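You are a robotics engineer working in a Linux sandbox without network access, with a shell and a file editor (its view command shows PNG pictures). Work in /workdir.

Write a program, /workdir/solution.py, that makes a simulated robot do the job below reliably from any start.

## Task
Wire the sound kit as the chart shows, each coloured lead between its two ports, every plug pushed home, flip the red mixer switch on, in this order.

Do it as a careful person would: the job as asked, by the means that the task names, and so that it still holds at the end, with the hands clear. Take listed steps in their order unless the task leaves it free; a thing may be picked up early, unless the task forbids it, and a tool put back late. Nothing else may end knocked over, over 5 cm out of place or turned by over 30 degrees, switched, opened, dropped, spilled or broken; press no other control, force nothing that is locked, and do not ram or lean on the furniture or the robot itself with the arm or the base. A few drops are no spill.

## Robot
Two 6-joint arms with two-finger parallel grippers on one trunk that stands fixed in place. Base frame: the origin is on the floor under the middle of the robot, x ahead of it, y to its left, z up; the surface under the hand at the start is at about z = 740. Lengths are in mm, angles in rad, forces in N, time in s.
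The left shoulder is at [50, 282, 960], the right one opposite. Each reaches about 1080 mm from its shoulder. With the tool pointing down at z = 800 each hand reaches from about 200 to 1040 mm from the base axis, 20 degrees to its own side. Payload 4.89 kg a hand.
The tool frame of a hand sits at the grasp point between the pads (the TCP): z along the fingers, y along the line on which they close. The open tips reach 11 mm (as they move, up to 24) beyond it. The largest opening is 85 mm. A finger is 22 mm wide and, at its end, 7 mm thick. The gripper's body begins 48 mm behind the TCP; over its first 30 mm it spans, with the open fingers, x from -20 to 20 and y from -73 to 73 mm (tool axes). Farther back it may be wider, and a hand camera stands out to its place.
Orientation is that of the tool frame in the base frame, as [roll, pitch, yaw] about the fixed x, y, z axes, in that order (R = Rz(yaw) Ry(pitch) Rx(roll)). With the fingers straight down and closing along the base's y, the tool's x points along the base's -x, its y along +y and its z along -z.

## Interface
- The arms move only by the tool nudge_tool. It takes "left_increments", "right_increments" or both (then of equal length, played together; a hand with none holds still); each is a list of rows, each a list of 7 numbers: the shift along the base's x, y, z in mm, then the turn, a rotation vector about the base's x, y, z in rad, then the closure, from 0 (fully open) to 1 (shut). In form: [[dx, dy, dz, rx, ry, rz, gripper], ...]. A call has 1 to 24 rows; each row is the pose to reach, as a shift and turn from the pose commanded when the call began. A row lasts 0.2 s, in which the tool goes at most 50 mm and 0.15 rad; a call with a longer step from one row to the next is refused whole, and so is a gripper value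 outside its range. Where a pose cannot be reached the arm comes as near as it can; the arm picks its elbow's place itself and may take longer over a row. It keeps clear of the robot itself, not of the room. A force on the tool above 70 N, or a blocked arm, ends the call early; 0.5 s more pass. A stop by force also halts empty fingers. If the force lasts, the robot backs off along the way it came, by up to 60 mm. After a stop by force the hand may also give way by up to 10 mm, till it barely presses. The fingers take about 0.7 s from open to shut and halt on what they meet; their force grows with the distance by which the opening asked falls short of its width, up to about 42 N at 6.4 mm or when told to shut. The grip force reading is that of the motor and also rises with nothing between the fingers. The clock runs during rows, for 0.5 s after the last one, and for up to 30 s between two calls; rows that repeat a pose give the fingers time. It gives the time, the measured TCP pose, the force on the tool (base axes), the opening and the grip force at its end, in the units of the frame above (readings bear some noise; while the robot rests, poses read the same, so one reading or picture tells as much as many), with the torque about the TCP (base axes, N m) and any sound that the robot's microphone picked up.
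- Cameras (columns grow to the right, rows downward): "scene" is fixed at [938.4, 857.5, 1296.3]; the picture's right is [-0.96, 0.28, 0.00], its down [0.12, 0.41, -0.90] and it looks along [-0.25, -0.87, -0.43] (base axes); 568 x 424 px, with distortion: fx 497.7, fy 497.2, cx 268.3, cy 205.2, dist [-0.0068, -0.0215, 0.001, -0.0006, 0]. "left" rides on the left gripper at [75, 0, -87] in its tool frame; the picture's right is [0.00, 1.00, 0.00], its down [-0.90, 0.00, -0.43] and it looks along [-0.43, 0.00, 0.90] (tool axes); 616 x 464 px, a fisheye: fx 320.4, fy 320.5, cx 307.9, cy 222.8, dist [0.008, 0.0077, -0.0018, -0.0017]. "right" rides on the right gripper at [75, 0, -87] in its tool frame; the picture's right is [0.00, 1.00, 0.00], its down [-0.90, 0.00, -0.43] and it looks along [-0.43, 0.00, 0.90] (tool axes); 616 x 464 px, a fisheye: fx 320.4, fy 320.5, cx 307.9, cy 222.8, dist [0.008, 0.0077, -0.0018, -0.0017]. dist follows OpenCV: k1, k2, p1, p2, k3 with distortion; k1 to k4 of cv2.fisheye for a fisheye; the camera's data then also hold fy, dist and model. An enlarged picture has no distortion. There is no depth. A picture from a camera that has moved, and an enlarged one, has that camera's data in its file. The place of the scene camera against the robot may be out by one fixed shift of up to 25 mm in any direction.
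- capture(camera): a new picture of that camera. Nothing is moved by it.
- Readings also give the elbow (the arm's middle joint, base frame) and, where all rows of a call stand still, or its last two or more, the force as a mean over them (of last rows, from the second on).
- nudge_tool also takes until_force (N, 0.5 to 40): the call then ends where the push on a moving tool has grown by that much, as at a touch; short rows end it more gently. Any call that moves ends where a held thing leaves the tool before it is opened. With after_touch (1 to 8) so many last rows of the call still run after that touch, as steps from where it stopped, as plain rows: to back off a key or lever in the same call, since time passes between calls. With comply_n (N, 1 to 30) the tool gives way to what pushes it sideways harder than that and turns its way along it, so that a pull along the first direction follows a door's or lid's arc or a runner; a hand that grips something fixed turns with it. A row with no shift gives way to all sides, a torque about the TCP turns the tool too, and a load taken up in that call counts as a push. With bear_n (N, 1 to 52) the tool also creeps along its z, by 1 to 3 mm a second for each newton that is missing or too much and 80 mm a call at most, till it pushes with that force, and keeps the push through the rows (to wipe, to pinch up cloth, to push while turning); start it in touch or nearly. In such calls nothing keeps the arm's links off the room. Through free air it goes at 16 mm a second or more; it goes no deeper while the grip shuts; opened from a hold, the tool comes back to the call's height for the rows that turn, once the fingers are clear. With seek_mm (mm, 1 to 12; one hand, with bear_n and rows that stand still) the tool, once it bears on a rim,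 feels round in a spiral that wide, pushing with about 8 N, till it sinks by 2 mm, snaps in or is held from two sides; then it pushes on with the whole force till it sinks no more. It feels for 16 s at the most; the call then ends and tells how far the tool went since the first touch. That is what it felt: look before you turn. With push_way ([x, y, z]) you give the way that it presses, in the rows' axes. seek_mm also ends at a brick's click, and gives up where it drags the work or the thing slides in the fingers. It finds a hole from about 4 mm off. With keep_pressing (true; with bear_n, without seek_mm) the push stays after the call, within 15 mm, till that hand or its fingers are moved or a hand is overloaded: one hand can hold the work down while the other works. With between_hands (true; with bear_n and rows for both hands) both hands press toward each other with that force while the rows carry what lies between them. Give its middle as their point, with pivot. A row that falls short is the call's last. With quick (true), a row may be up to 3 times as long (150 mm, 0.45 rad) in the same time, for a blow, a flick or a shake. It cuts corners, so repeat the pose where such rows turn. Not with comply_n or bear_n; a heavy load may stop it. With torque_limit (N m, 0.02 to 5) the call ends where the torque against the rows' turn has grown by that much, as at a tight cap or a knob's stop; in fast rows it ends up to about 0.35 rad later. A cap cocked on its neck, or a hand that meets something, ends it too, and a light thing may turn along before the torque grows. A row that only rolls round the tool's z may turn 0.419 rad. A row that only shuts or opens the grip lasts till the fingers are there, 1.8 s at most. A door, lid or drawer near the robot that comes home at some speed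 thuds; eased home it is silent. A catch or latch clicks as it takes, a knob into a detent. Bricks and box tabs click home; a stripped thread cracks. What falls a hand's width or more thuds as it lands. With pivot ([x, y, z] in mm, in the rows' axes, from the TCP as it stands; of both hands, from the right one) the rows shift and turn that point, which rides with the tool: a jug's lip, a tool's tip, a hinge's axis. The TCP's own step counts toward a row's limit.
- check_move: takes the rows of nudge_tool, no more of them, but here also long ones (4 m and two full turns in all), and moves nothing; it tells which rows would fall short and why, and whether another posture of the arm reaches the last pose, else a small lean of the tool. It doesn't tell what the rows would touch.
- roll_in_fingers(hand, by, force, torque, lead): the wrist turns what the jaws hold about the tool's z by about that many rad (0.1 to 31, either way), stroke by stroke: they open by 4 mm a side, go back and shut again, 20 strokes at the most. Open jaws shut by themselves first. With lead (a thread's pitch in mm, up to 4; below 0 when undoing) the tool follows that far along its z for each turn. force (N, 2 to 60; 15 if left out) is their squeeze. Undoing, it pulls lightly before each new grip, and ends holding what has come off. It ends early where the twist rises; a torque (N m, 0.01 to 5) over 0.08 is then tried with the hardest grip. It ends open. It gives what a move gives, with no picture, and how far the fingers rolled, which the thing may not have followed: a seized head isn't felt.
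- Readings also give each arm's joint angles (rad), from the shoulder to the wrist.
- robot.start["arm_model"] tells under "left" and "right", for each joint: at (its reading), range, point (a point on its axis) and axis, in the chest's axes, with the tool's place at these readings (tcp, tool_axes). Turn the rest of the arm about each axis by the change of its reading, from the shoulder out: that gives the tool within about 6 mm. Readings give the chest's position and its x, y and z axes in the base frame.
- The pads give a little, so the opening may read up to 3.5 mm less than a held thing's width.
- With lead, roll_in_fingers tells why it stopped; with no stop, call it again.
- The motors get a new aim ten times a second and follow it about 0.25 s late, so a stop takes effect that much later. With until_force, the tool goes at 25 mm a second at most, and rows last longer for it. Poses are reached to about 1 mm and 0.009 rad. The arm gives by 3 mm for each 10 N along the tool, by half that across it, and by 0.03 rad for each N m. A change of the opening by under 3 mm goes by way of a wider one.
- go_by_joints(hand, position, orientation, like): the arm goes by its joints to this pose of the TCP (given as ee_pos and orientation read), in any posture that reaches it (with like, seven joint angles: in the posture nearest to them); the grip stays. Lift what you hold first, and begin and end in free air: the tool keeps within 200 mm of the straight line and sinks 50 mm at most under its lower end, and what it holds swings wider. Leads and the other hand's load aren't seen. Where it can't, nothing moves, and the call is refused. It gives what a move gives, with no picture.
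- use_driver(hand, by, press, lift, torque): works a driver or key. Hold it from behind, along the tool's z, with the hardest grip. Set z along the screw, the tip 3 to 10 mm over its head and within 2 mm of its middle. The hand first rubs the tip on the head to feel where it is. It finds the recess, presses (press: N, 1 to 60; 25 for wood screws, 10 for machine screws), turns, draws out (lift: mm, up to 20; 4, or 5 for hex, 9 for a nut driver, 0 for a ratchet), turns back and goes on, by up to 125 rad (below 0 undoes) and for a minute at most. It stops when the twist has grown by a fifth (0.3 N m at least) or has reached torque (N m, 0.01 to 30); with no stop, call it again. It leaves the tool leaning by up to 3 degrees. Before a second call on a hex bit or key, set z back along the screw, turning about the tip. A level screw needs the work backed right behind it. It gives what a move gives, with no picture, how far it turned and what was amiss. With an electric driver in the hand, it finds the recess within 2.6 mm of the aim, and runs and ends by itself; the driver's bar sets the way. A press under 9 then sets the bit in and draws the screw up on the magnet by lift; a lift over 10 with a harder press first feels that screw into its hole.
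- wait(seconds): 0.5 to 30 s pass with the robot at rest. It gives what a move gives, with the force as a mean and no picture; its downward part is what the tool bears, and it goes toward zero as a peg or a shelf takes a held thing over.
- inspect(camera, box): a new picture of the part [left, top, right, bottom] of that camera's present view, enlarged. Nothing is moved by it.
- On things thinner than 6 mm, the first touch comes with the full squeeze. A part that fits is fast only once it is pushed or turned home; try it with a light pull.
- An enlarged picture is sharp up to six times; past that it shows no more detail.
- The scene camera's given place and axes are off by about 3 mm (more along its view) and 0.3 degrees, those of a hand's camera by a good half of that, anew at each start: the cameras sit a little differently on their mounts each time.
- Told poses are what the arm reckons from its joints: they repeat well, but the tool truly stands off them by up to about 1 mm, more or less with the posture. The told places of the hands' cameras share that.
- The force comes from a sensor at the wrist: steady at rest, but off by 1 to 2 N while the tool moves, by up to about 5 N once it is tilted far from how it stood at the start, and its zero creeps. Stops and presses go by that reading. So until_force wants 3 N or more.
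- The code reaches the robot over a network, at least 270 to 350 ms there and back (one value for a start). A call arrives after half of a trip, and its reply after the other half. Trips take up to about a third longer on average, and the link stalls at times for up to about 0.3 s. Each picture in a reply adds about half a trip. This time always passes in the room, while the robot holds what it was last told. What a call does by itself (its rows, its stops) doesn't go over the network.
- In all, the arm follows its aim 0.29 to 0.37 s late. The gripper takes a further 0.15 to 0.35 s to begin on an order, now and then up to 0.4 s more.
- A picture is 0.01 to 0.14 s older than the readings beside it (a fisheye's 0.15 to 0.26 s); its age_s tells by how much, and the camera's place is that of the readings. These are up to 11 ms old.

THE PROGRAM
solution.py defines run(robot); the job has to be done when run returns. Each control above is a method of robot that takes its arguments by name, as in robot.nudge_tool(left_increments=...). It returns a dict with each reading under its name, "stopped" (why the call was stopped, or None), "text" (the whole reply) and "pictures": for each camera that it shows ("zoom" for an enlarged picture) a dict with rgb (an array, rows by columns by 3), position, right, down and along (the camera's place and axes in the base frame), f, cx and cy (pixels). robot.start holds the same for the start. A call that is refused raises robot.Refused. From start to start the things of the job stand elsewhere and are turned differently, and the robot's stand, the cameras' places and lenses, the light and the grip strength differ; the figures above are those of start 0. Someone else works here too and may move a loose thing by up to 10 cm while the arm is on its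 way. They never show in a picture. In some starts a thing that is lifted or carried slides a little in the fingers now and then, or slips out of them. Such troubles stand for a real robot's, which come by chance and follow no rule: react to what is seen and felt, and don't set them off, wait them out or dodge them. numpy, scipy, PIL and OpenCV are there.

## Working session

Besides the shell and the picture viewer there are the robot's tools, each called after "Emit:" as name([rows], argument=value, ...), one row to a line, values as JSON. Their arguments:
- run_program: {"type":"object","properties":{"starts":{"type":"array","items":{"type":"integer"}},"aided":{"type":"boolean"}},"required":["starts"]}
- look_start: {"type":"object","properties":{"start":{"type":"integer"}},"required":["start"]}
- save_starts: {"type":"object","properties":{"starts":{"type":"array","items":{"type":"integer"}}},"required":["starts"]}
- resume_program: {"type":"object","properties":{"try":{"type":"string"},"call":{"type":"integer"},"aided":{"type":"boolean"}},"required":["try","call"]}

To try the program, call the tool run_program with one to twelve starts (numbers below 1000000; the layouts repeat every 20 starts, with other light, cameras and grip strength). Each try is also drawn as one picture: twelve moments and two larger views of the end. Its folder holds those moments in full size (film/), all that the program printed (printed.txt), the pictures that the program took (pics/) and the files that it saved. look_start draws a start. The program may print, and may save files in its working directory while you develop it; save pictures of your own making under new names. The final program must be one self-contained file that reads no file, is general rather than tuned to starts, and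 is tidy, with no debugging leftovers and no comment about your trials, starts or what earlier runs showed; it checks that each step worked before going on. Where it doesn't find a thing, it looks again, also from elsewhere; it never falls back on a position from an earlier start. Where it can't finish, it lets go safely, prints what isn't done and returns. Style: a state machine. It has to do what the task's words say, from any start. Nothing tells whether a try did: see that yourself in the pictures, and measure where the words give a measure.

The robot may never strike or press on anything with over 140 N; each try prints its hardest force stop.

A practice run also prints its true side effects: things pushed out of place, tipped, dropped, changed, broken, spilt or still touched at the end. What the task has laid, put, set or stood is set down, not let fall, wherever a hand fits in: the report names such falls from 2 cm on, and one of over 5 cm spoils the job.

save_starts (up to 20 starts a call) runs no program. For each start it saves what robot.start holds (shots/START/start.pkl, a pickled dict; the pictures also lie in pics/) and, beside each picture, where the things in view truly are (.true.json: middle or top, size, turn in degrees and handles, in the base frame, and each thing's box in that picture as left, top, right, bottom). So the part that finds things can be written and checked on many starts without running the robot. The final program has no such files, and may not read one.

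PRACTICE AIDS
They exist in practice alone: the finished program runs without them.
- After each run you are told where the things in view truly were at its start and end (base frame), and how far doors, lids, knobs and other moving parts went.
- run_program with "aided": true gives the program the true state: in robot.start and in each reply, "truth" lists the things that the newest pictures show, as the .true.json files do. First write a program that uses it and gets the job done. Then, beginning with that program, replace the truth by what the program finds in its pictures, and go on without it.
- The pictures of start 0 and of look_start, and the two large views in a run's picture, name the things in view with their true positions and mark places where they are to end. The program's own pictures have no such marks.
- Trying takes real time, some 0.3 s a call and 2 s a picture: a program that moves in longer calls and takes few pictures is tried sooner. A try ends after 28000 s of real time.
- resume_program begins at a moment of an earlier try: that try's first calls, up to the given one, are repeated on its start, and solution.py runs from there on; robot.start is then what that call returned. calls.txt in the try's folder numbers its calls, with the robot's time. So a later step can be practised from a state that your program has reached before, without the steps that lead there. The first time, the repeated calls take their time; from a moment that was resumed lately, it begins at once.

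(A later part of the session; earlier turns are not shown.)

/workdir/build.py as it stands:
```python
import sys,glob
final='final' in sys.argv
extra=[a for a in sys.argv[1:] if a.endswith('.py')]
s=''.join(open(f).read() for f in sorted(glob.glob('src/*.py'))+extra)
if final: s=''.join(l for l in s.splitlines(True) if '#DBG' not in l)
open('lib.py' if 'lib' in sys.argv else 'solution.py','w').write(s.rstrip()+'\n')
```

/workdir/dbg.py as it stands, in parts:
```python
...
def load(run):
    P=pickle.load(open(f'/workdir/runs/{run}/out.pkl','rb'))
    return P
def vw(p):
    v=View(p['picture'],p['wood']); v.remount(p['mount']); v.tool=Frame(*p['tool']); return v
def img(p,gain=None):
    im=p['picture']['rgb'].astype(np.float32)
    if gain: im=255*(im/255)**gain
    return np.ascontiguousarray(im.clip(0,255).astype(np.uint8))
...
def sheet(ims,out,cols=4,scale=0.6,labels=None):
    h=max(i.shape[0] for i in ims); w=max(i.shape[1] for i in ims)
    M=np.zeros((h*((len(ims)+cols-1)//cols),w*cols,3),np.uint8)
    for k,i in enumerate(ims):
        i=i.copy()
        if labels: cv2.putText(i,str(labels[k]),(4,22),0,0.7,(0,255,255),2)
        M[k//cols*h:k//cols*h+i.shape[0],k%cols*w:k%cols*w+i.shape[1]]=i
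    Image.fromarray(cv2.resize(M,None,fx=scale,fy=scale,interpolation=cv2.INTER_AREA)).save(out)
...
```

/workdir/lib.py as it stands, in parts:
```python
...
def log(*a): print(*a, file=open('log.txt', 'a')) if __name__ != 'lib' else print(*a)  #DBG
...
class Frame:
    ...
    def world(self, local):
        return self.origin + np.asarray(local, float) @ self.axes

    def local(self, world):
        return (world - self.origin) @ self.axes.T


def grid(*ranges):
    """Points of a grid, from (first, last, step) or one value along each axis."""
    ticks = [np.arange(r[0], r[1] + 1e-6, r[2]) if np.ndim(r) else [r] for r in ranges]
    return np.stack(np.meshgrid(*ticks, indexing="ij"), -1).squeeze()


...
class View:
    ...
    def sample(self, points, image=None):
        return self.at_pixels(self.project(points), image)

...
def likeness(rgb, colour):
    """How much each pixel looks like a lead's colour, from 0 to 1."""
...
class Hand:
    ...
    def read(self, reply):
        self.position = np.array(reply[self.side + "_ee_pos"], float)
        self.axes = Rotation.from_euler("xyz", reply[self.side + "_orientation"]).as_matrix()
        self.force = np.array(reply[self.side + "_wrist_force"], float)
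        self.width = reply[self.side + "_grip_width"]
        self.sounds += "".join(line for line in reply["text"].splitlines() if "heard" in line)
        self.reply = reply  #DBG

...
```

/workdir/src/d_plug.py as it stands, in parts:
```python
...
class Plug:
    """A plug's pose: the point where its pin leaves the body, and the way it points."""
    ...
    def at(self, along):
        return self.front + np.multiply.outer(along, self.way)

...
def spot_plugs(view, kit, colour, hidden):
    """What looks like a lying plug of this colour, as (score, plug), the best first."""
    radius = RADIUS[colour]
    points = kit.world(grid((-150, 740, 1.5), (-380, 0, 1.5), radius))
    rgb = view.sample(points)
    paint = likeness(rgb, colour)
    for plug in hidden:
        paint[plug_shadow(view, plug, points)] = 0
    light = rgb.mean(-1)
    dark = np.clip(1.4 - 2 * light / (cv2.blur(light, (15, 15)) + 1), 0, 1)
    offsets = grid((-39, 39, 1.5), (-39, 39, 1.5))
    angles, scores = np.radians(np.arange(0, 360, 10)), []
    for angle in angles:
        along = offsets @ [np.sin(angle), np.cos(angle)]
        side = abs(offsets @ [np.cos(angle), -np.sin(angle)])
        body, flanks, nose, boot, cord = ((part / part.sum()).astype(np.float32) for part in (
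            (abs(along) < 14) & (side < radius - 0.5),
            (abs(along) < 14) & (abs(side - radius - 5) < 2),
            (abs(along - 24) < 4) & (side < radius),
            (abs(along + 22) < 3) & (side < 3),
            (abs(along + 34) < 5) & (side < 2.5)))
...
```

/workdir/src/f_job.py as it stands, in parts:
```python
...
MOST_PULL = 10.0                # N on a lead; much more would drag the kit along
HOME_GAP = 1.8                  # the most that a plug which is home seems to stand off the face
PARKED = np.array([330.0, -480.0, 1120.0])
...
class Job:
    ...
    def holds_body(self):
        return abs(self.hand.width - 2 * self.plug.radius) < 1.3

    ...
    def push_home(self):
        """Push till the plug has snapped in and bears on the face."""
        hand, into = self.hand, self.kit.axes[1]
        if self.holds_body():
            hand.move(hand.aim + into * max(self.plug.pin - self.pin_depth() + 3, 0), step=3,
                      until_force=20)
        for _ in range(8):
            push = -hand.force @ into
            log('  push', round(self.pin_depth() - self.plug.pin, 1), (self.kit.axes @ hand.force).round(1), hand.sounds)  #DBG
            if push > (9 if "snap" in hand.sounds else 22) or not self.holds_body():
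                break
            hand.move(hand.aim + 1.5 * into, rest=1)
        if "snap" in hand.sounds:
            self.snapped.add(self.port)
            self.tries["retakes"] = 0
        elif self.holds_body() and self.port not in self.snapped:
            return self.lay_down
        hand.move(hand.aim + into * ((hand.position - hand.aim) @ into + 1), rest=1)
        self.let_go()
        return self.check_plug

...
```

```bash
cd /workdir; python3 summ.py 020 | cut -c1-200; grep -h "rocker\|press" runs/020_*/log.txt | cut -c1-120; grep -h "chart Counter" runs/020_*/log.txt | sed 's/.*)://' | tr '\n' ' '; grep -h adjust runs/020_*/log.txt
```

```text
runs/020_start1020 {}
   slides 0 0 0 0 0 0 0 0 0 0 0 39 | hits 0 0 0 0 0 0 0 0 0 0 0 0 | back 0 0 0 0 0 28 0 40 0 0 0 68
   lying min 0.64 held min 0.89 entry stops 1 gapmax 1.5 pushmax 14.2 LAG 1
runs/020_start10209 {'choose_plug': 1, 'measure_plug': 1, 'follow_kit': 1}
   slides 0 0 0 0 0 0 0 0 0 0 0 39 | hits 0 0 0 0 0 0 0 0 0 0 0 0 | back 0 0 0 0 0 0 0 38 0 0 0 68
   lying min 0.17 held min 0.86 entry stops 1 gapmax 1.5 pushmax 12.7 LAG 1
runs/020_start11234 {}
   slides 0 0 0 0 0 0 0 0 0 0 0 39 | hits 0 0 0 0 0 0 0 0 0 0 0 0 | back 0 0 0 0 0 26 0 40 0 0 0 68
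   lying min 0.68 held min 0.89 entry stops 1 gapmax 1.6 pushmax 11.3 LAG 1
runs/020_start12257 {}
   slides 0 0 0 0 0 0 0 0 0 0 0 39 | hits 0 0 0 0 0 0 0 0 0 0 0 0 | back 0 0 0 0 0 0 0 38 0 0 0 68
   lying min 0.69 held min 0.86 entry stops 1 gapmax 0.5 pushmax 13.4 LAG 1
runs/020_start2041 {}
   slides 0 0 0 0 0 0 0 0 0 0 0 36 | hits 0 0 0 0 0 0 0 0 0 0 0 0 | back 0 0 0 0 0 27 0 40 0 0 0 70
   lying min 0.71 held min 0.89 entry stops 1 gapmax 0.6 pushmax 12.5 LAG 1
runs/020_start3062 {}
   slides 0 0 0 0 0 0 0 0 0 0 0 30 | hits 0 0 0 0 0 0 0 0 0 0 0 0 | back 0 0 0 0 0 26 0 38 0 0 0 60
   lying min 0.68 held min 0.89 entry stops 1 gapmax 1.3 pushmax 12.1 LAG 1
runs/020_start4083 {}
   slides 0 0 0 0 0 0 0 0 0 0 0 33 | hits 0 0 0 0 0 0 0 0 0 0 0 0 | back 0 0 0 0 0 29 0 38 0 0 0 64
   lying min 0.67 held min 0.89 entry stops 1 gapmax 1.7 pushmax 12.9 LAG 1
runs/020_start5104 {}
   slides 0 0 0 0 0 0 0 0 0 0 0 39 | hits 0 0 0 0 0 0 0 0 0 0 0 0 | back 0 0 0 0 0 0 0 38 0 0 0 70
   lying min 0.69 held min 0.93 entry stops 1 gapmax 1.6 pushmax 10.1 LAG 1
runs/020_start6125 {}
   slides 0 0 0 0 0 0 0 0 0 0 0 42 | hits 0 0 0 0 0 0 0 0 0 0 0 0 | back 0 0 0 0 0 29 0 40 0 0 0 70
   lying min 0.67 held min 0.93 entry stops 1 gapmax 0.4 pushmax 13.7 LAG 1
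        slid [ 0.  -1.2 -0.4] 4.2
runs/020_start7146 {}
   slides 0 0 0 0 0 0 0 0 0 0 0 39 | hits 0 0 0 0 0 0 0 0 0 0 0 0 | back 0 0 0 0 0 30 0 38 0 0 0 70
   lying min 0.60 held min 0.96 entry stops 1 gapmax 0.7 pushmax 15.3 LAG 1
        gap #38 yellow -1.1 share 1.00 ring None
runs/020_start8167 {}
   slides 0 0 0 0 0 0 0 0 0 0 0 42 | hits 0 0 0 0 0 0 0 0 0 0 0 0 | back 0 0 0 0 0 28 0 40 0 0 0 70
   lying min 0.69 held min 0.93 entry stops 1 gapmax 0.5 pushmax 13.3 LAG 1
runs/020_start9188 {}
   slides 0 0 0 0 0 0 0 0 0 0 0 39 | hits 0 0 0 0 0 0 0 0 0 0 0 0 | back 0 0 0 0 0 0 0 40 0 0 0 70
   lying min 0.61 held min 0.89 entry stops 1 gapmax 0.4 pushmax 13.0 LAG 1
  rocker 4919 [280.   48.2  81.4] [264.4  30.4  69.2] [295.6  66.4  93.2] 0.137
  press [0.3 0.4 1.5] [ 1.1 -0.5  0.9] heard: click
  rocker 4508 [281.4  48.8  81.2] [266.8  30.4  70.4] [298.   66.4  92. ] -0.222
  rocker 4649 [280.1  48.8  81.3] [264.4  30.4  70.4] [295.6  66.4  92. ] 0.155
  press [-0.1 -0.3  1.1] [-0.3 -0.5  2.1] heard: click
  rocker 4321 [281.5  49.1  80.9] [266.8  30.4  70.4] [298.   66.4  90.8] -0.21
  rocker 5063 [279.3  47.4  81.4] [264.4  29.2  70.4] [295.6  66.4  92. ] 0.133
  press [ 0.2 -0.3  2.2] [-0.8  0.6  2.9] heard: click
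  rocker 4600 [280.8  47.7  81.3] [265.6  30.4  70.4] [298.   65.2  92. ] -0.241
  rocker 4739 [279.9  47.1  82.1] [264.4  29.2  70.4] [295.6  65.2  93.2] 0.142
  press [-0.3 -0.1  1.2] [0.6 0.7 1.6] heard: click
  rocker 4407 [281.3  47.5  81.7] [266.8  30.4  70.4] [298.   65.2  92. ] -0.231
  rocker 4830 [279.7  47.9  81.6] [264.4  30.4  70.4] [295.6  66.4  92. ] 0.14
  press [0.1 0.  1.6] [-0.1 -0.8  1.2] heard: click
  rocker 4569 [281.   48.   81.5] [266.8  30.4  70.4] [298.   65.2  92. ] -0.229
  rocker 4686 [280.2  48.1  81.8] [264.4  30.4  70.4] [295.6  65.2  93.2] 0.148
  press [0.3 0.5 1.4] [ 0.7 -1.4  1.8] heard: click
  rocker 4358 [281.4  48.3  81.4] [266.8  30.4  70.4] [298.   65.2  92. ] -0.22
  rocker 4949 [279.4  47.6  81.3] [264.4  29.2  70.4] [295.6  66.4  92. ] 0.137
  press [-0.  -0.1  1.8] [0.6 0.5 0.9] heard: click
  rocker 4642 [280.9  47.6  81.5] [266.8  30.4  70.4] [298.   65.2  92. ] -0.234
  rocker 4504 [280.   47.6  82. ] [264.4  29.2  71.6] [295.6  65.2  92. ] 0.122
  press [-0.  -0.   0.5] [-0.2 -0.4  2.3] heard: click
  rocker 3960 [280.9  48.   81.7] [266.8  30.4  71.6] [296.8  65.2  92. ] -0.196
  rocker 4591 [280.5  49.1  81.3] [265.6  30.4  70.4] [295.6  66.4  92. ] 0.164
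  press [ 0.  -0.1  1.1] [ 1.8 -0.6  1.5] heard: click
  rocker 4345 [281.6  49.1  81.2] [266.8  30.4  70.4] [298.   66.4  92. ] -0.212
  rocker 4755 [280.3  48.1  81.5] [264.4  30.4  70.4] [296.8  66.4  92. ] 0.152
  press [0.1 0.1 1.9] [-0.1 -1.3  3.1] heard: click
  rocker 4569 [281.5  47.9  81.5] [266.8  30.4  70.4] [298.   65.2  92. ] -0.23
  rocker 4943 [279.5  47.5  81.7] [264.4  29.2  70.4] [295.6  65.2  92. ] 0.135
  press [0.2 0.1 1. ] [ 0.7 -0.2  0.9] heard: click
  rocker 4692 [280.8  47.6  81.5] [266.8  30.4  70.4] [298.   65.2  92. ] -0.229
  rocker 4795 [280.   48.9  81. ] [264.4  30.4  69.2] [296.8  66.4  92. ] 0.143
  press [-0.2  0.3  1.4] [-0.9 -1.5  0.9] heard: click
  rocker 4304 [281.7  48.8  80.9] [266.8  31.6  70.4] [298.   65.2  92. ] -0.23
 34})  39})  38})  39})  26})  56})  31})  37})  38})  37})  32})  38})   adjust 23 0.17 [ 1.12    1.1543 -4.3461 -0.0018  0.0008  0.0047]
  adjust 23 0.25 [ 0.5035 -0.1043 -1.5297  0.0009 -0.0053  0.0007]
  adjust 25 0.25 [ 0.7636 -1.455   3.7196 -0.0013 -0.0017 -0.0007]
  adjust 24 0.24 [ 2.107  -2.162   1.172  -0.0016  0.0007 -0.0009]
  adjust 23 0.13 [-1.8651  0.9456  1.8714  0.0006 -0.0019  0.0003]
  adjust 24 0.22 [-0.1445  0.6602  0.0194 -0.0029 -0.0003 -0.0007]
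  adjust 23 0.15 [-0.2647  0.3956 -0.8176  0.0003  0.0003  0.0006]
  adjust 23 0.19 [ 0.8157 -0.5716 -2.367  -0.0005  0.0029 -0.0004]
  adjust 22 0.15 [-2.945   0.4202 -4.6157  0.001  -0.0007  0.0018]
  adjust 24 0.36 [ 1.7441 -0.7057 -1.4057 -0.0015  0.0004 -0.0035]
  adjust 23 0.2 [ 0.2652  1.4412 -6.3618  0.0016  0.0015  0.004 ]
  adjust 23 0.18 [ 2.8751  0.7788  0.2012  0.001   0.002  -0.0026]
```

```bash
cd /workdir && python3 build.py lib && cat > tmp/ends.py <<'EOF'
import sys,glob,os,gc; sys.path.insert(0,'/workdir')
from dbg import *
runs=sorted(glob.glob(f'/workdir/runs/{sys.argv[1]}_*'))
rows=[];labels=[]
for r in runs:
    P=load(os.path.basename(r))
    cw=[p for p in P if p['state']=='check_wiring'][-4:][::-1]; sw=[p for p in P if p['state']=='switch_on']
    for k,p in enumerate(cw+[sw[0],sw[-2]]):
        im=img(p,0.6)[::-1,::-1]; h,w=im.shape[:2]
        im=im[int(h*0.18):int(h*0.78)] if k<4 else im[int(h*0.2):int(h*0.8)]
        rows.append(cv2.resize(np.ascontiguousarray(im),(300,180),interpolation=cv2.INTER_AREA)); labels.append(r.split('start')[1] if k==0 else '')
    del P; gc.collect()
n=36
for i in range(0,len(rows),n): sheet(rows[i:i+n],f'/workdir/tmp/ends{i//n}.png',6,1.0,labels[i:i+n])
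EOF
python3 tmp/ends.py 020
```

```text
(no output)
```

View /workdir/tmp/ends0.png

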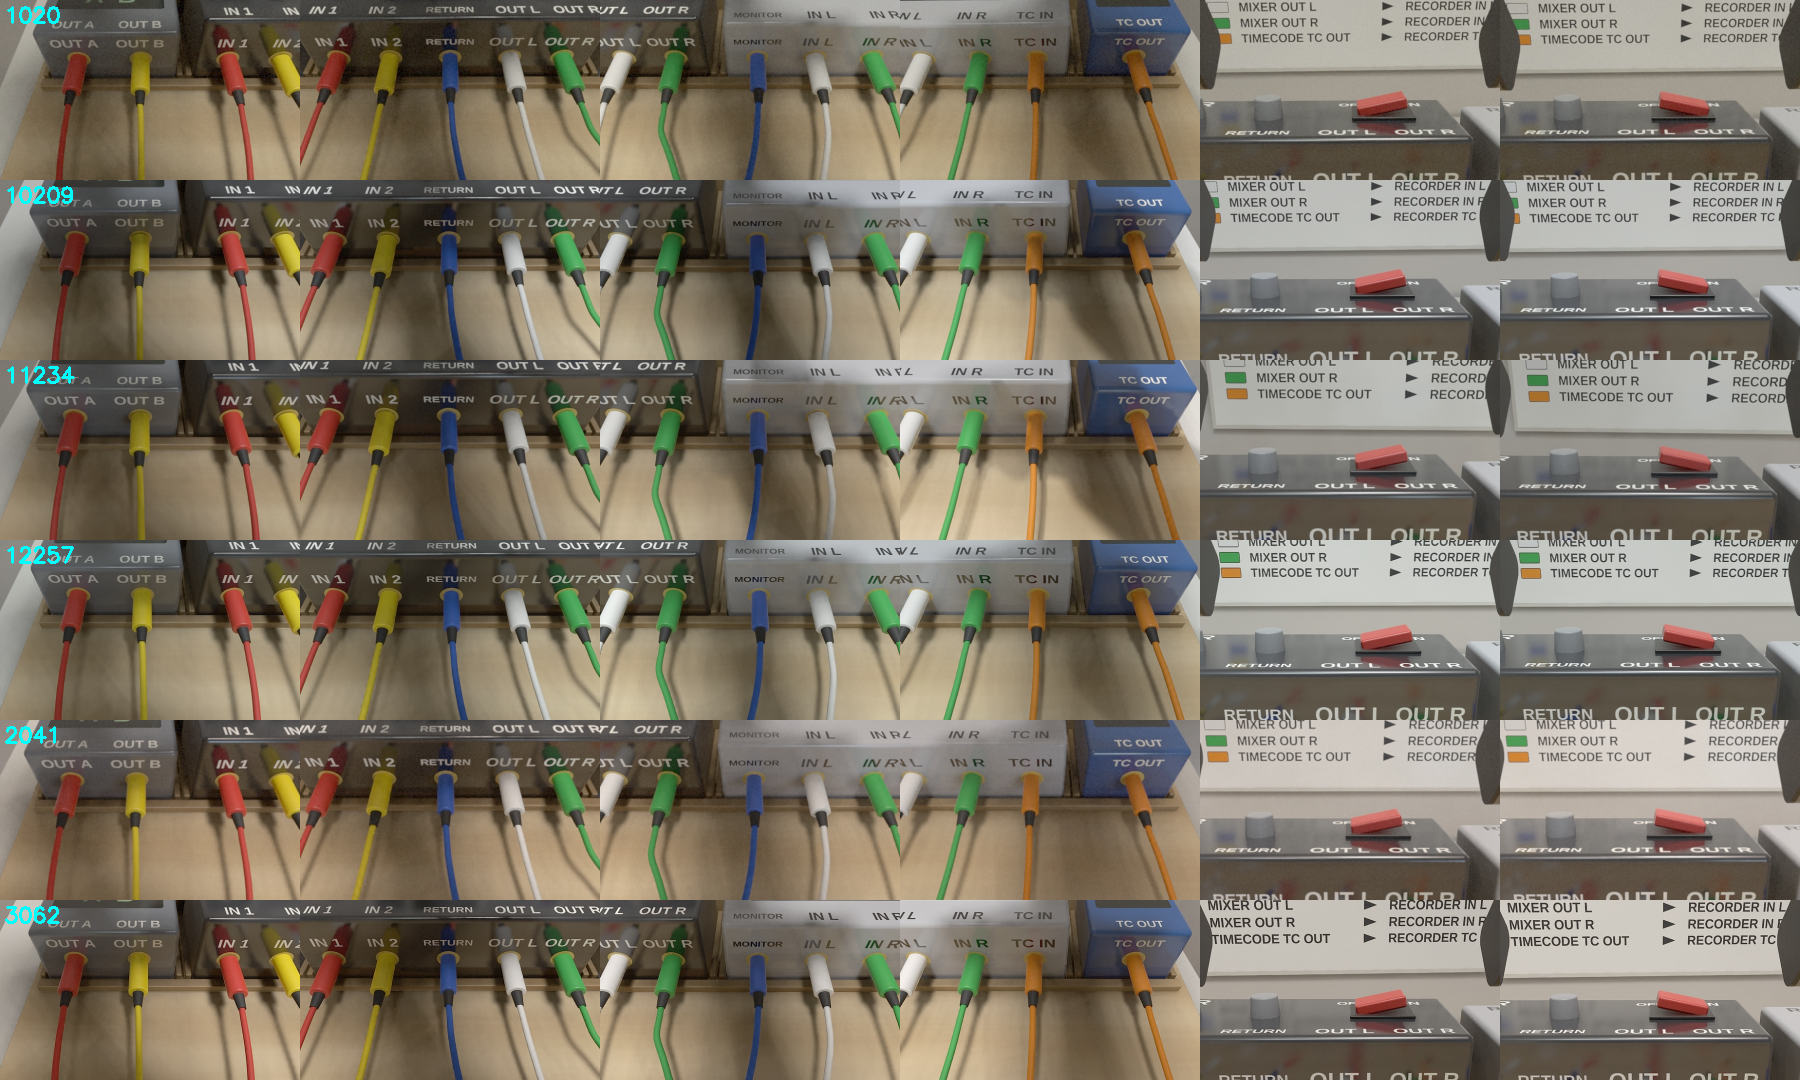

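View /workdir/tmp/ends1.png

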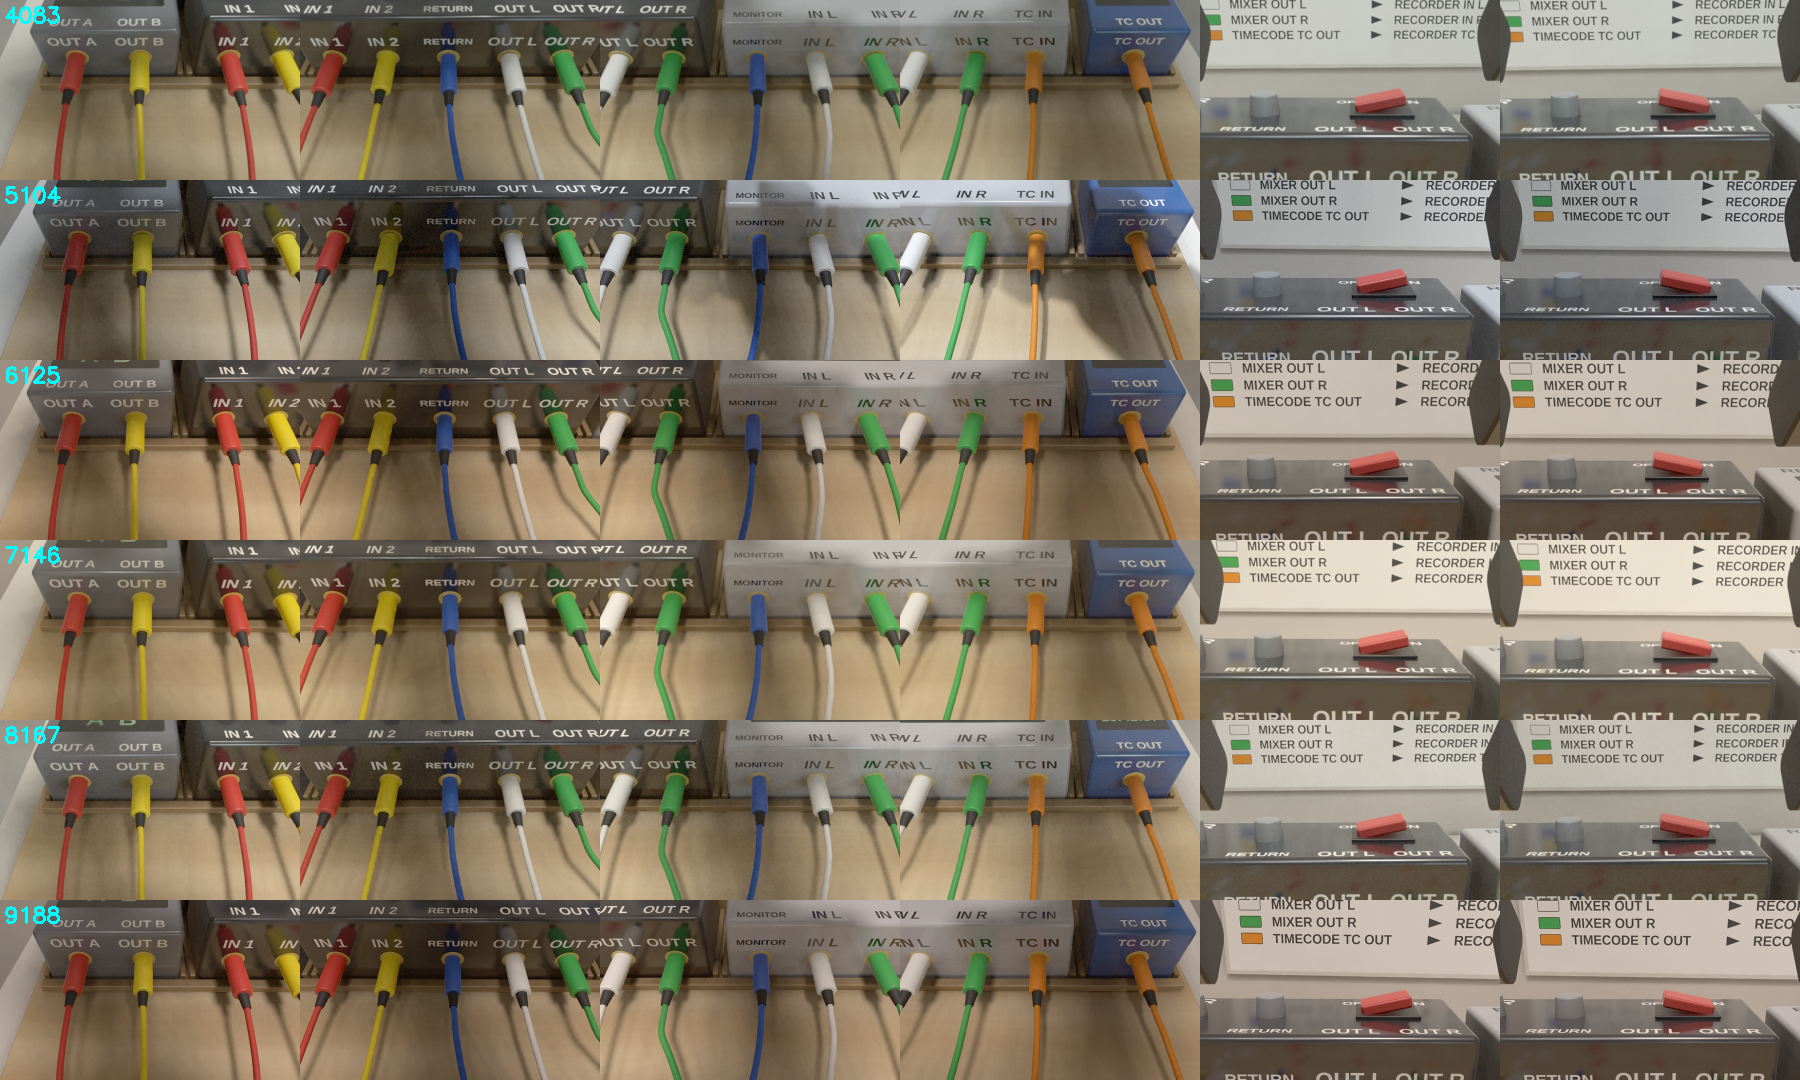

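```bash
cd /workdir && grep -B8 -A14 "share 0.17" runs/020_start10209/log.txt | cut -c1-140; echo; grep -H "gap #" runs/020_*/log.txt | awk '$5>1.0' | cut -c1-140; echo; grep -h -B1 -A3 "entry False" runs/020_start{1020,2041,3062}/log.txt | cut -c1-140; for r in runs/020_*; do grep -c "^[0-9]* push_home" $r/log.txt | tr '\n' ' '; awk '/push_home/{s=0} /  push.*snap/{s=1} /check_plug/{n+=s; s=0} END{printf "%d snaps; ", n}' $r/log.txt; done
```

```text
203 check_plug 8 26 82
  gap #26 white -0.5 share 1.00 ring [-0.1  0.2  0. ]
205 choose_plug 8 27 84
   spot white [ 440. -265.    7.] 50.0 0.61
   spot white [121. -78.   7.] 290.0 0.6
   spot white [ 398. -265.    7.] 310.0 0.56
   spot white [ -38. -257.    7.] 80.0 0.49
210 measure_plug 5 28 87
  lying #30 white [ 435.8 -269.3   14.4] yaw 52.6 pitch -3.0 share 0.17
220 follow_kit 5 31 93
  kit moved 0.8
224 choose_plug 5 32 95
   spot white [121. -78.   7.] 290.0 0.77
   spot white [ 387. -271.    7.] 10.0 0.58
   spot white [-56. -18.   7.] 130.0 0.55
   spot white [  65. -265.    7.] 50.0 0.49
227 measure_plug 5 33 97
  lying #35 white [121.7 -76.8   7.6] yaw -66.4 pitch 0.4 share 0.97
239 grasp 5 36 103
  plan (0, 27.0) hits 0 direct 0
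  grip 14.1 [ 0.3 -0.4  0.9]
249 carry 5 36 106
  carried 0 13.7 [-0.5  0.6  0.2] True

runs/020_start1020/log.txt:  gap #38 yellow 1.5 share 0.92 ring [-0.2  0.9  0. ]
runs/020_start1020/log.txt:  gap #84 yellow 1.3 share 0.93 ring [0.2 1.9 0. ]
runs/020_start10209/log.txt:  gap #43 yellow 1.5 share 0.96 ring [-0.6  1.1  0. ]
runs/020_start10209/log.txt:  gap #89 yellow 1.4 share 0.96 ring [-0.2  1.5  0. ]
runs/020_start10209/log.txt:  gap #90 yellow 1.4 share 0.96 ring [-0.5  2.1  0. ]
runs/020_start11234/log.txt:  gap #38 yellow 1.6 share 0.92 ring [-0.3  0.3  0. ]
runs/020_start11234/log.txt:  gap #74 green 1.2 share 1.00 ring [0.3 1.1 0. ]
runs/020_start11234/log.txt:  gap #83 green 1.2 share 0.96 ring [0.3 1.1 0. ]
runs/020_start11234/log.txt:  gap #84 yellow 1.6 share 0.93 ring [0.  1.2 0. ]
runs/020_start11234/log.txt:  gap #85 yellow 1.3 share 0.71 ring [-0.4  1.5  0. ]
runs/020_start3062/log.txt:  gap #85 red 1.3 share 1.00 ring [-0.  1.  0.]
runs/020_start4083/log.txt:  gap #56 red 1.3 share 1.00 ring [-0.6  1.3  0. ]
runs/020_start4083/log.txt:  gap #84 white 1.5 share 0.96 ring [-0.1  2.4  0. ]
runs/020_start4083/log.txt:  gap #84 blue 1.2 share 0.96 ring [0.2 1.6 0. ]
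runs/020_start4083/log.txt:  gap #85 red 1.7 share 0.96 ring [-0.3  1.6  0. ]
runs/020_start5104/log.txt:  gap #14 orange 1.1 share 0.96 ring [-0.3  1.8  0. ]
runs/020_start5104/log.txt:  gap #20 orange 1.4 share 1.00 ring [0.2 1.3 0. ]
runs/020_start5104/log.txt:  gap #38 yellow 1.6 share 0.96 ring [-0.1  1.3  0. ]
runs/020_start5104/log.txt:  gap #44 yellow 1.2 share 0.92 ring [-0.5  1.   0. ]
runs/020_start5104/log.txt:  gap #82 orange 1.2 share 0.92 ring [1.  1.9 0. ]
runs/020_start5104/log.txt:  gap #82 orange 1.3 share 0.71 ring [0.3 1.8 0. ]
runs/020_start5104/log.txt:  gap #84 yellow 1.4 share 0.86 ring [0.5 0.9 0. ]
runs/020_start5104/log.txt:  gap #85 yellow 1.4 share 0.93 ring [-0.2  1.7  0. ]

12 12 snaps; 12 12 snaps; 12 12 snaps; 12 12 snaps; 12 12 snaps; 12 12 snaps; 12 12 snaps; 12 12 snaps; 12 12 snaps; 12 12 snaps; 12 12 snaps; 12 12 snaps; 
```

```bash
cd /workdir && cat > tmp/t20.py <<'EOF'
import glob,re,collections
for r in sorted(glob.glob('/workdir/runs/016_*')+glob.glob('/workdir/runs/020_*')):
    out=[];spots=[];n=collections.Counter()
    for l in open(r+'/log.txt'):
        if 'choose_plug' in l: spots=[]
        m=re.match(r'\s+spot (\w+) \[(.*)\] (\S+) (\S+)',l)
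        if m: spots.append((m[1],float(m[4])))
        if 'measure_plug' in l:
            c=spots[0][0]; k=2 if n[c]==0 else 1; n[c]+=1
            true=spots[k-1][1]; false=spots[k][1] if len(spots)>k else 0
            if false>0.6*true: out.append(f'{c[0]}{3-k}:{true}/{false}')
    print(r[-14:],' '.join(out))
EOF
python3 tmp/t20.py; python3 dbg.py 020_start10209 3 0.6 27 30 32 43 37 44
```

```text
ns/016_start10 w1:0.92/0.63 w2:0.92/0.62
ns/016_start11 w1:0.9/0.63 w2:0.77/0.66
ns/016_start12 w1:0.85/0.63 w2:0.78/0.62
ns/016_start13 w1:1.01/0.63 w2:0.93/0.62
ns/016_start15 w1:0.99/0.61 w2:0.92/0.66
ns/016_start16 w1:0.85/0.68 w2:0.88/0.68
/020_start1020 w1:0.99/0.68 w2:0.89/0.68
020_start10209 w1:0.85/0.62 w2:0.61/0.6 w2:0.77/0.58
020_start11234 w1:0.86/0.63 w2:0.95/0.63
020_start12257 w1:0.93/0.63 w2:0.93/0.62
/020_start2041 w1:0.87/0.61 w2:0.86/0.61
/020_start3062 w1:0.84/0.63 w2:0.85/0.64
/020_start4083 w1:0.96/0.62 w2:0.88/0.61
/020_start5104 w1:0.86/0.62 w2:0.72/0.62
/020_start6125 w1:0.95/0.62 w2:0.95/0.62
/020_start7146 w1:0.9/0.61 w2:0.93/0.62
/020_start8167 w1:0.92/0.66 w2:0.93/0.68
/020_start9188 w1:0.99/0.62 w2:0.97/0.61
```

View /workdir/tmp/m.png

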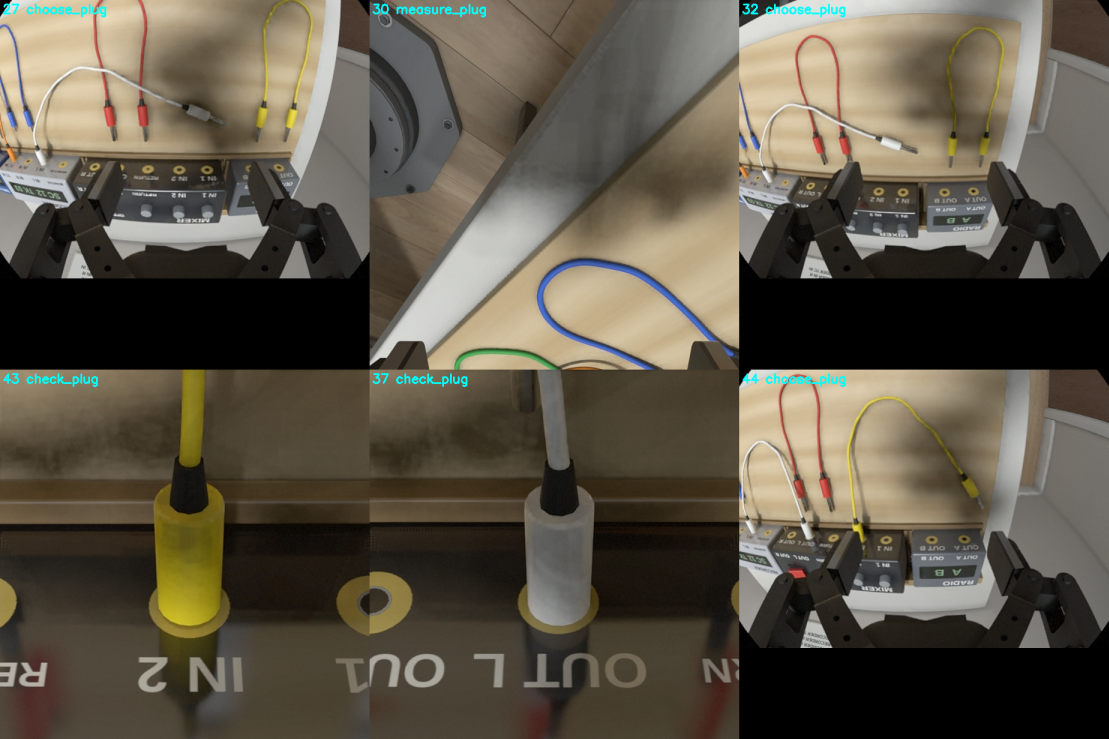

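```bash
cd /workdir && cat > tmp/t21.py <<'EOF'
import glob,re,collections,numpy as np
rows=[]
for r in sorted(glob.glob('/workdir/runs/016_*')+glob.glob('/workdir/runs/020_*')):
    st=None
    for l in open(r+'/log.txt'):
        m=re.match(r'\d+ (\w+) (\w+)',l)
        if m:
            st=m[1]
            if st=='push_home': P=[]; port=m[2]
        m=re.match(r'\s+push (\S+) \[(.*)\](.*)',l)
        if m: P.append((float(m[1]),-float(m[2].split()[1]),'snap' in m[3]))
        m=re.match(r'\s+gap #(\d+) (\w+) (\S+)',l)
        if m and st=='check_plug': rows.append((float(m[3]),r[-10:],port,m[2],m[1],P))
g=np.array([r[0] for r in rows]); print(np.histogram(g,np.arange(-1.25,2,0.25)))
for r in sorted(rows,reverse=True)[:22]: print(r)
print()
for r in rows[::15]: print(r)
EOF
python3 tmp/t21.py; python3 - <<'EOF'
import sys; sys.path.insert(0,'/workdir')
from dbg import *
P=load('019_start14'); p=[p for p in P if p['state']=='check_wiring'][1]
print(p['truth'][:6])
EOF
```

```text
(array([ 1,  0, 14, 53, 38, 30, 19, 22, 12, 16,  4,  4]), array([-1.25, -1.  , -0.75, -0.5 , -0.25,  0.  ,  0.25,  0.5 ,  0.75,
        1.  ,  1.25,  1.5 ,  1.75]))
(1.6, 'start11234', '3', 'yellow', '38', [(0.2, 10.5, True)])
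(1.6, '_start5104', '3', 'yellow', '38', [(0.1, 9.5, True)])
(1.5, 'start10209', '3', 'yellow', '43', [(-0.2, 10.4, True)])
(1.5, '_start1020', '3', 'yellow', '38', [(-0.0, 10.2, False), (1.3, 10.7, True)])
(1.4, '_start5104', '10', 'orange', '20', [(1.1, 9.7, True)])
(1.4, '16_start16', '6', 'green', '74', [(0.5, 9.8, True)])
(1.3, '_start4083', '2', 'red', '56', [(0.4, 9.3, False), (1.3, 9.3, True)])
(1.3, '16_start16', '11', 'orange', '14', [(1.1, 9.1, True)])
(1.2, 'start11234', '6', 'green', '74', [(-0.1, 10.5, False), (1.3, 11.1, True)])
(1.2, '_start5104', '1', 'yellow', '44', [(0.3, 9.6, True)])
(1.2, '16_start13', '1', 'yellow', '44', [(0.5, 9.5, True)])
(1.2, '16_start12', '3', 'yellow', '38', [(0.8, 9.4, True)])
(1.1, '_start5104', '11', 'orange', '14', [(1.1, 9.6, True)])
(1.1, '16_start13', '3', 'yellow', '38', [(-0.1, 10.1, False), (1.1, 9.3, True)])
(1.1, '16_start11', '11', 'orange', '14', [(1.4, 9.5, True)])
(1.0, 'start10209', '1', 'yellow', '49', [(0.5, 9.4, True)])
(1.0, '_start5104', '5', 'white', '32', [(0.2, 9.5, True)])
(1.0, '_start3062', '2', 'red', '56', [(0.2, 9.0, False), (1.4, 9.2, True)])
(1.0, '16_start16', '1', 'yellow', '44', [(0.3, 10.2, True)])
(1.0, '16_start15', '5', 'white', '32', [(0.6, 9.7, True)])
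(1.0, '16_start11', '8', 'white', '26', [(-0.1, 9.7, False), (1.0, 9.5, True)])
(1.0, '16_start11', '6', 'green', '74', [(0.0, 10.9, False), (2.1, 9.6, True)])

(-0.2, '16_start10', '11', 'orange', '14', [(1.7, 9.8, True)])
(0.5, '16_start11', '5', 'white', '32', [(-0.1, 9.8, True)])
(-0.5, '16_start12', '0', 'red', '50', [(0.3, 9.2, False), (2.3, 9.6, True)])
(-0.2, '16_start13', '7', 'blue', '68', [(1.7, 9.8, True)])
(1.3, '16_start16', '11', 'orange', '14', [(1.1, 9.1, True)])
(-0.3, '_start1020', '5', 'white', '32', [(0.0, 7.9, True), (1.3, 10.0, True)])
(0.3, 'start10209', '0', 'red', '55', [(0.3, 9.5, True)])
(0.7, 'start11234', '7', 'blue', '68', [(1.2, 10.6, True)])
(-0.2, '_start2041', '11', 'orange', '14', [(1.7, 8.1, True), (2.4, 9.6, True)])
(-0.4, '_start3062', '5', 'white', '32', [(0.4, 8.5, True), (0.6, 11.3, True)])
(-0.2, '_start4083', '0', 'red', '50', [(-0.1, 9.2, False), (1.4, 8.8, True), (2.1, 8.9, True), (2.9, 12.6, True)])
(-0.3, '_start5104', '7', 'blue', '68', [(0.9, 10.0, True)])
(-0.2, '_start7146', '11', 'orange', '14', [(1.4, 10.9, True)])
(-0.3, '_start8167', '5', 'white', '32', [(0.2, 10.3, True)])
(-0.4, '_start9188', '0', 'red', '50', [(0.5, 8.9, True), (0.9, 10.3, True)])
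[{'name': 'red lead', 'centre': [872.0, 345.0, 767.0], 'corners': [[816.0, 355.0, 757.0], [888.0, 248.0, 781.0], [970.0, 336.0, 781.0], [852.0, 401.0, 757.0]], 'top_z': 781.0}, {'name': 'red plug', 'centre': [994.0, 314.0, 781.0], 'size': [14.0, 14.0, 70.0], 'yaw': -132.0, 'tilt': 90, 'foot_top_z': [773.0, 788.0]}, {'name': 'red plug', 'centre': [913.0, 225.0, 781.0], 'size': [14.0, 14.0, 70.0], 'yaw': -132.0, 'tilt': 90, 'foot_top_z': [773.0, 789.0]}, {'name': 'yellow lead', 'centre': [841.0, 312.0, 765.0], 'corners': [[789.0, 324.0, 756.0], [860.0, 217.0, 781.0], [936.0, 299.0, 781.0], [826.0, 371.0, 752.0]], 'top_z': 781.0}, {'name': 'yellow plug', 'centre': [960.0, 277.0, 781.0], 'size': [14.0, 14.0, 70.0], 'yaw': -132.0, 'tilt': 90, 'foot_top_z': [773.0, 789.0]}, {'name': 'yellow plug', 'centre': [884.0, 194.0, 781.0], 'size': [14.0, 14.0, 70.0], 'yaw': -132.0, 'tilt': 90, 'foot_top_z': [774.0, 788.0]}]
```

```bash
cd /workdir && cat > tmp/t22.py <<'EOF'
import sys,glob,os,gc,re; sys.path.insert(0,'/workdir')
from dbg import *
out=[]
for r in sorted(glob.glob('/workdir/runs/01[6789]_*')+glob.glob('/workdir/runs/020_*')):
    if not os.path.exists(r+'/state.pkl'): continue
    S=pickle.load(open(r+'/state.pkl','rb')); P=load(os.path.basename(r))
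    home=set(); L=open(r+'/log.txt').read().split('\n'); wiring=S['wiring']
    for i,l in enumerate(L):
        m=re.match(r'\d+ (\w+) (\w+) (\d+)',l)
        if not m: continue
        if m[1]=='check_plug':
            nxt=next((x for x in L[i+1:] if re.match(r'\d+ \w+',x)),'')
            (home.add if 'choose_plug' in nxt else home.discard)(int(m[2]))
        if m[1]=='choose_plug' and 'spot' in L[i+1]:
            k=int(m[3]); colour=L[i+1].split()[1]
            if colour=='white' or 'runs/020' not in r and k%3==0 or 'runs/018' in r and k%2:
                q=next((p for p in P[k+1:k+5] if p.get('what')=='lying'),None)
                p=dict(P[k]); p['truth']=None
                out.append(dict(run=r[-12:],k=k,colour=colour,p=p,kit=q['kit'] if q else S['kit'],home=[(wiring[h],S['ports'][h]) for h in home],n=sum(c==colour and h not in home for h,c in enumerate(wiring))))
    del P; gc.collect()
pickle.dump(out,open('/workdir/tmp/surveys.pkl','wb')); print(len(out),sum(o['colour']=='white' for o in out))
EOF
python3 tmp/t22.py; cat > tmp/t23.py <<'EOF'
import sys,io,contextlib; sys.path.insert(0,'/workdir')
from dbg import *
O=pickle.load(open('/workdir/tmp/surveys.pkl','rb'))
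W=[o for o in O if o['colour']=='white']; ims=[];lab=[]
for o in [o for o in W if '10209' in o['run']]+W[::9][:5]:
    v=vw(o['p']); kit=Frame(*o['kit']); pts=kit.world(grid((-150,740,1.5),(-380,0,1.5),7))
    rgb=v.sample(pts); a=np.clip(rgb*3*o['p']['wood'],0,255); paint=likeness(rgb,'white')
    a[...,1]=a[...,1]*(1-paint); a=np.ascontiguousarray(a.astype(np.uint8).transpose(1,0,2)[::-1])
    with contextlib.redirect_stdout(io.StringIO()): sp=spot_plugs(v,kit,'white',[Plug(c,f,kit.axes[1]) for c,f in o['home']])
    for s,pl in sp:
        u,n,_=kit.local(pl.at(-15)); c=(int((u+150)/1.5),int(-n/1.5)); cv2.circle(a,c,14,(0,255,255),1); cv2.putText(a,f'{s:.2f}',(c[0]+14,c[1]),0,0.5,(0,255,0),1)
    ims.append(a); lab.append(f"{o['run']} {o['k']}")
sheet(ims,'/workdir/tmp/m.png',2,1.0,lab)
EOF
python3 tmp/t23.py
```

```text
240 73
```

View /workdir/tmp/m.png

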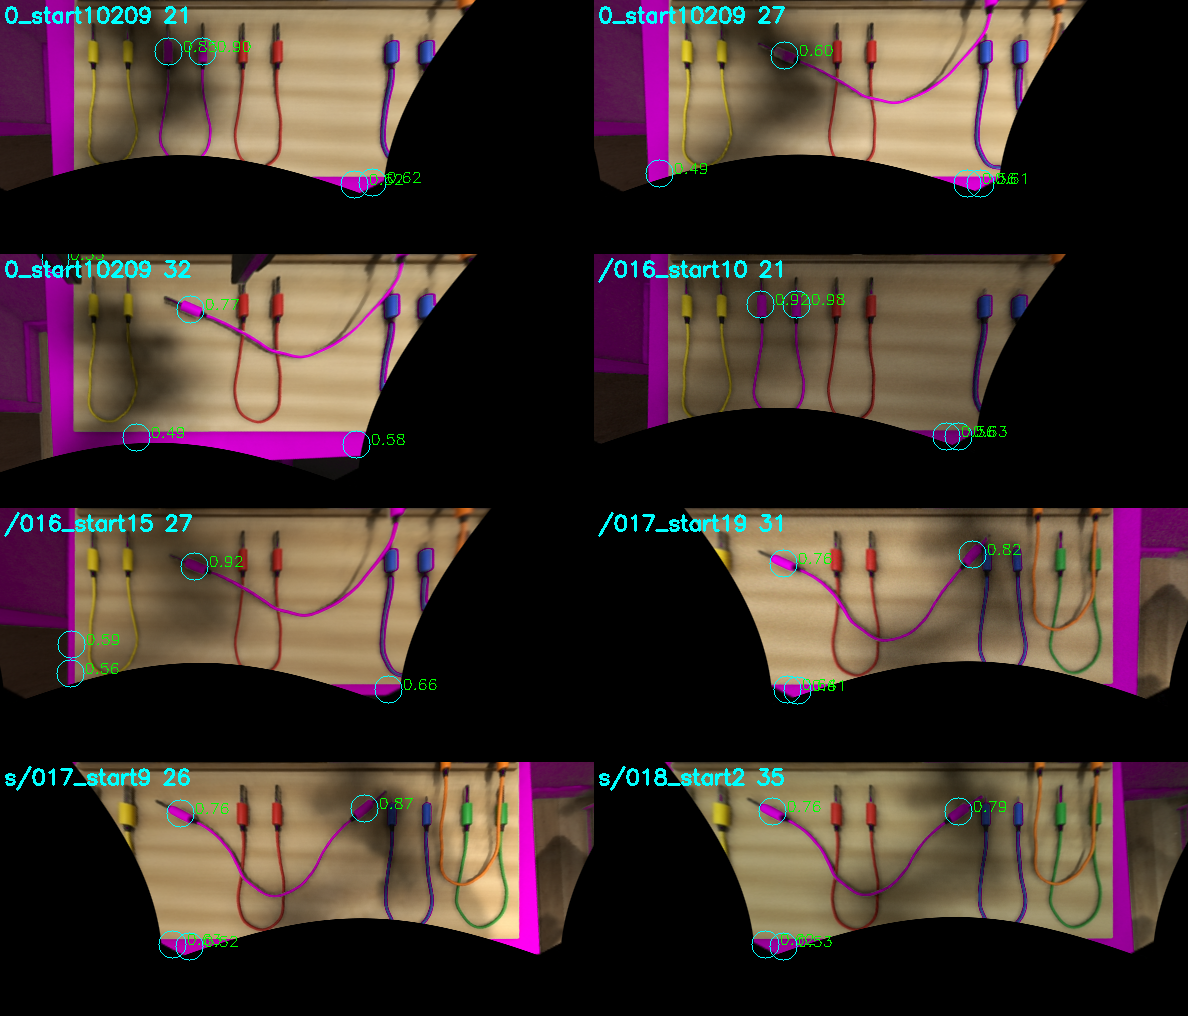

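```bash
cd /workdir && cp lib.py tmp/lib_v5.py && python3 - <<'EOF'
def edit(p,*pairs):
    s=open(p).read()
    for a,b in pairs:
        assert s.count(a)==1,(a,s.count(a))
        s=s.replace(a,b)
    open(p,'w').write(s)
edit('src/d_plug.py',('''    light = rgb.mean(-1)
    dark = np.clip(''','''    light = rgb.mean(-1)
    # A patch that is far larger than a plug, or runs out of the picture, is the table or a wall.
    patches, _ = ndimage.label(ndimage.binary_opening((paint > 0.4) | (light < 1), np.ones((6, 6))))
    paint[(patches > 0) & (np.bincount(patches.ravel())[patches] > 1500)] = 0
    dark = np.clip('''))
edit('src/f_job.py',('''            if push > (9 if "snap" in hand.sounds else 22) or not self.holds_body():
''','''            if push > (HOME_PUSH if "snap" in hand.sounds else MOST_PUSH) or not self.holds_body():
'''),('''HOME_GAP = 1.8 ''','''HOME_PUSH, MOST_PUSH = 14.5, 22.0   # N on a plug: well over its friction; all that the kit stands
HOME_GAP = 1.3 '''),
('''        """Push till the plug has snapped in and bears on the face."""''','''        """Push till the plug has snapped in, and on from there till it bears on the face."""'''))
EOF
python3 build.py lib && cat > tmp/t24.py <<'EOF'
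import sys,io,contextlib; sys.path.insert(0,'/workdir'); sys.path.insert(0,'/workdir/tmp')
from dbg import *
import lib_v5
O=pickle.load(open('/workdir/tmp/surveys.pkl','rb')); F=[]
for o in O:
    v=vw(o['p']); kit=Frame(*o['kit']); c=o['colour']; H=[Plug(cc,f,kit.axes[1]) for cc,f in o['home']]
    with contextlib.redirect_stdout(io.StringIO()), open(os.devnull,'w') if False else contextlib.nullcontext():
        lib_v5.log=lambda *a:None
        a=lib_v5.spot_plugs(v,kit,c,H); b=spot_plugs(v,kit,c,H)
    n=o['n']; f=lambda S:[(round(float(s),2),kit.local(p.front)[:2].round().astype(int).tolist()) for s,p in S]
    A,B=f(a),f(b)
    if [x[1] for x in A[:n]]!=[x[1] for x in B[:n]] or any(abs(x[0]-y[0])>0.03 for x,y in zip(A[:n],B[:n])): print(o['run'],o['k'],c,n,'\n  old',A,'\n  new',B)
    if c=='white': F.append((A[n][0] if len(A)>n else 0,B[n][0] if len(B)>n else 0))
F=np.array(F); print('white false old/new: median',np.median(F,0),'max',F.max(0))
EOF
python3 tmp/t24.py
```

```text
Still running in the background as job /tmp/bash_jobs.1000/4fd252a6695c (pid 5741).
```

```bash
cat /tmp/bash_jobs.1000/4fd252a6695c/stdout /tmp/bash_jobs.1000/4fd252a6695c/stderr | cut -c1-220
```

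```text
/018_start18 40 white 1 
  old [(0.79, [-33, -279]), (0.77, [175, -65]), (0.69, [-42, -271]), (0.63, [516, -271])] 
  new [(0.77, [175, -65])]
0_start10209 27 white 1 
  old [(0.61, [440, -265]), (0.6, [121, -78]), (0.56, [398, -265]), (0.49, [-38, -257])] 
  new [(0.6, [121, -78])]
white false old/new: median [0.63 0.31] max [0.77 0.62]
```

```bash
cd /workdir && python3 build.py
```

```text
(no output)
```

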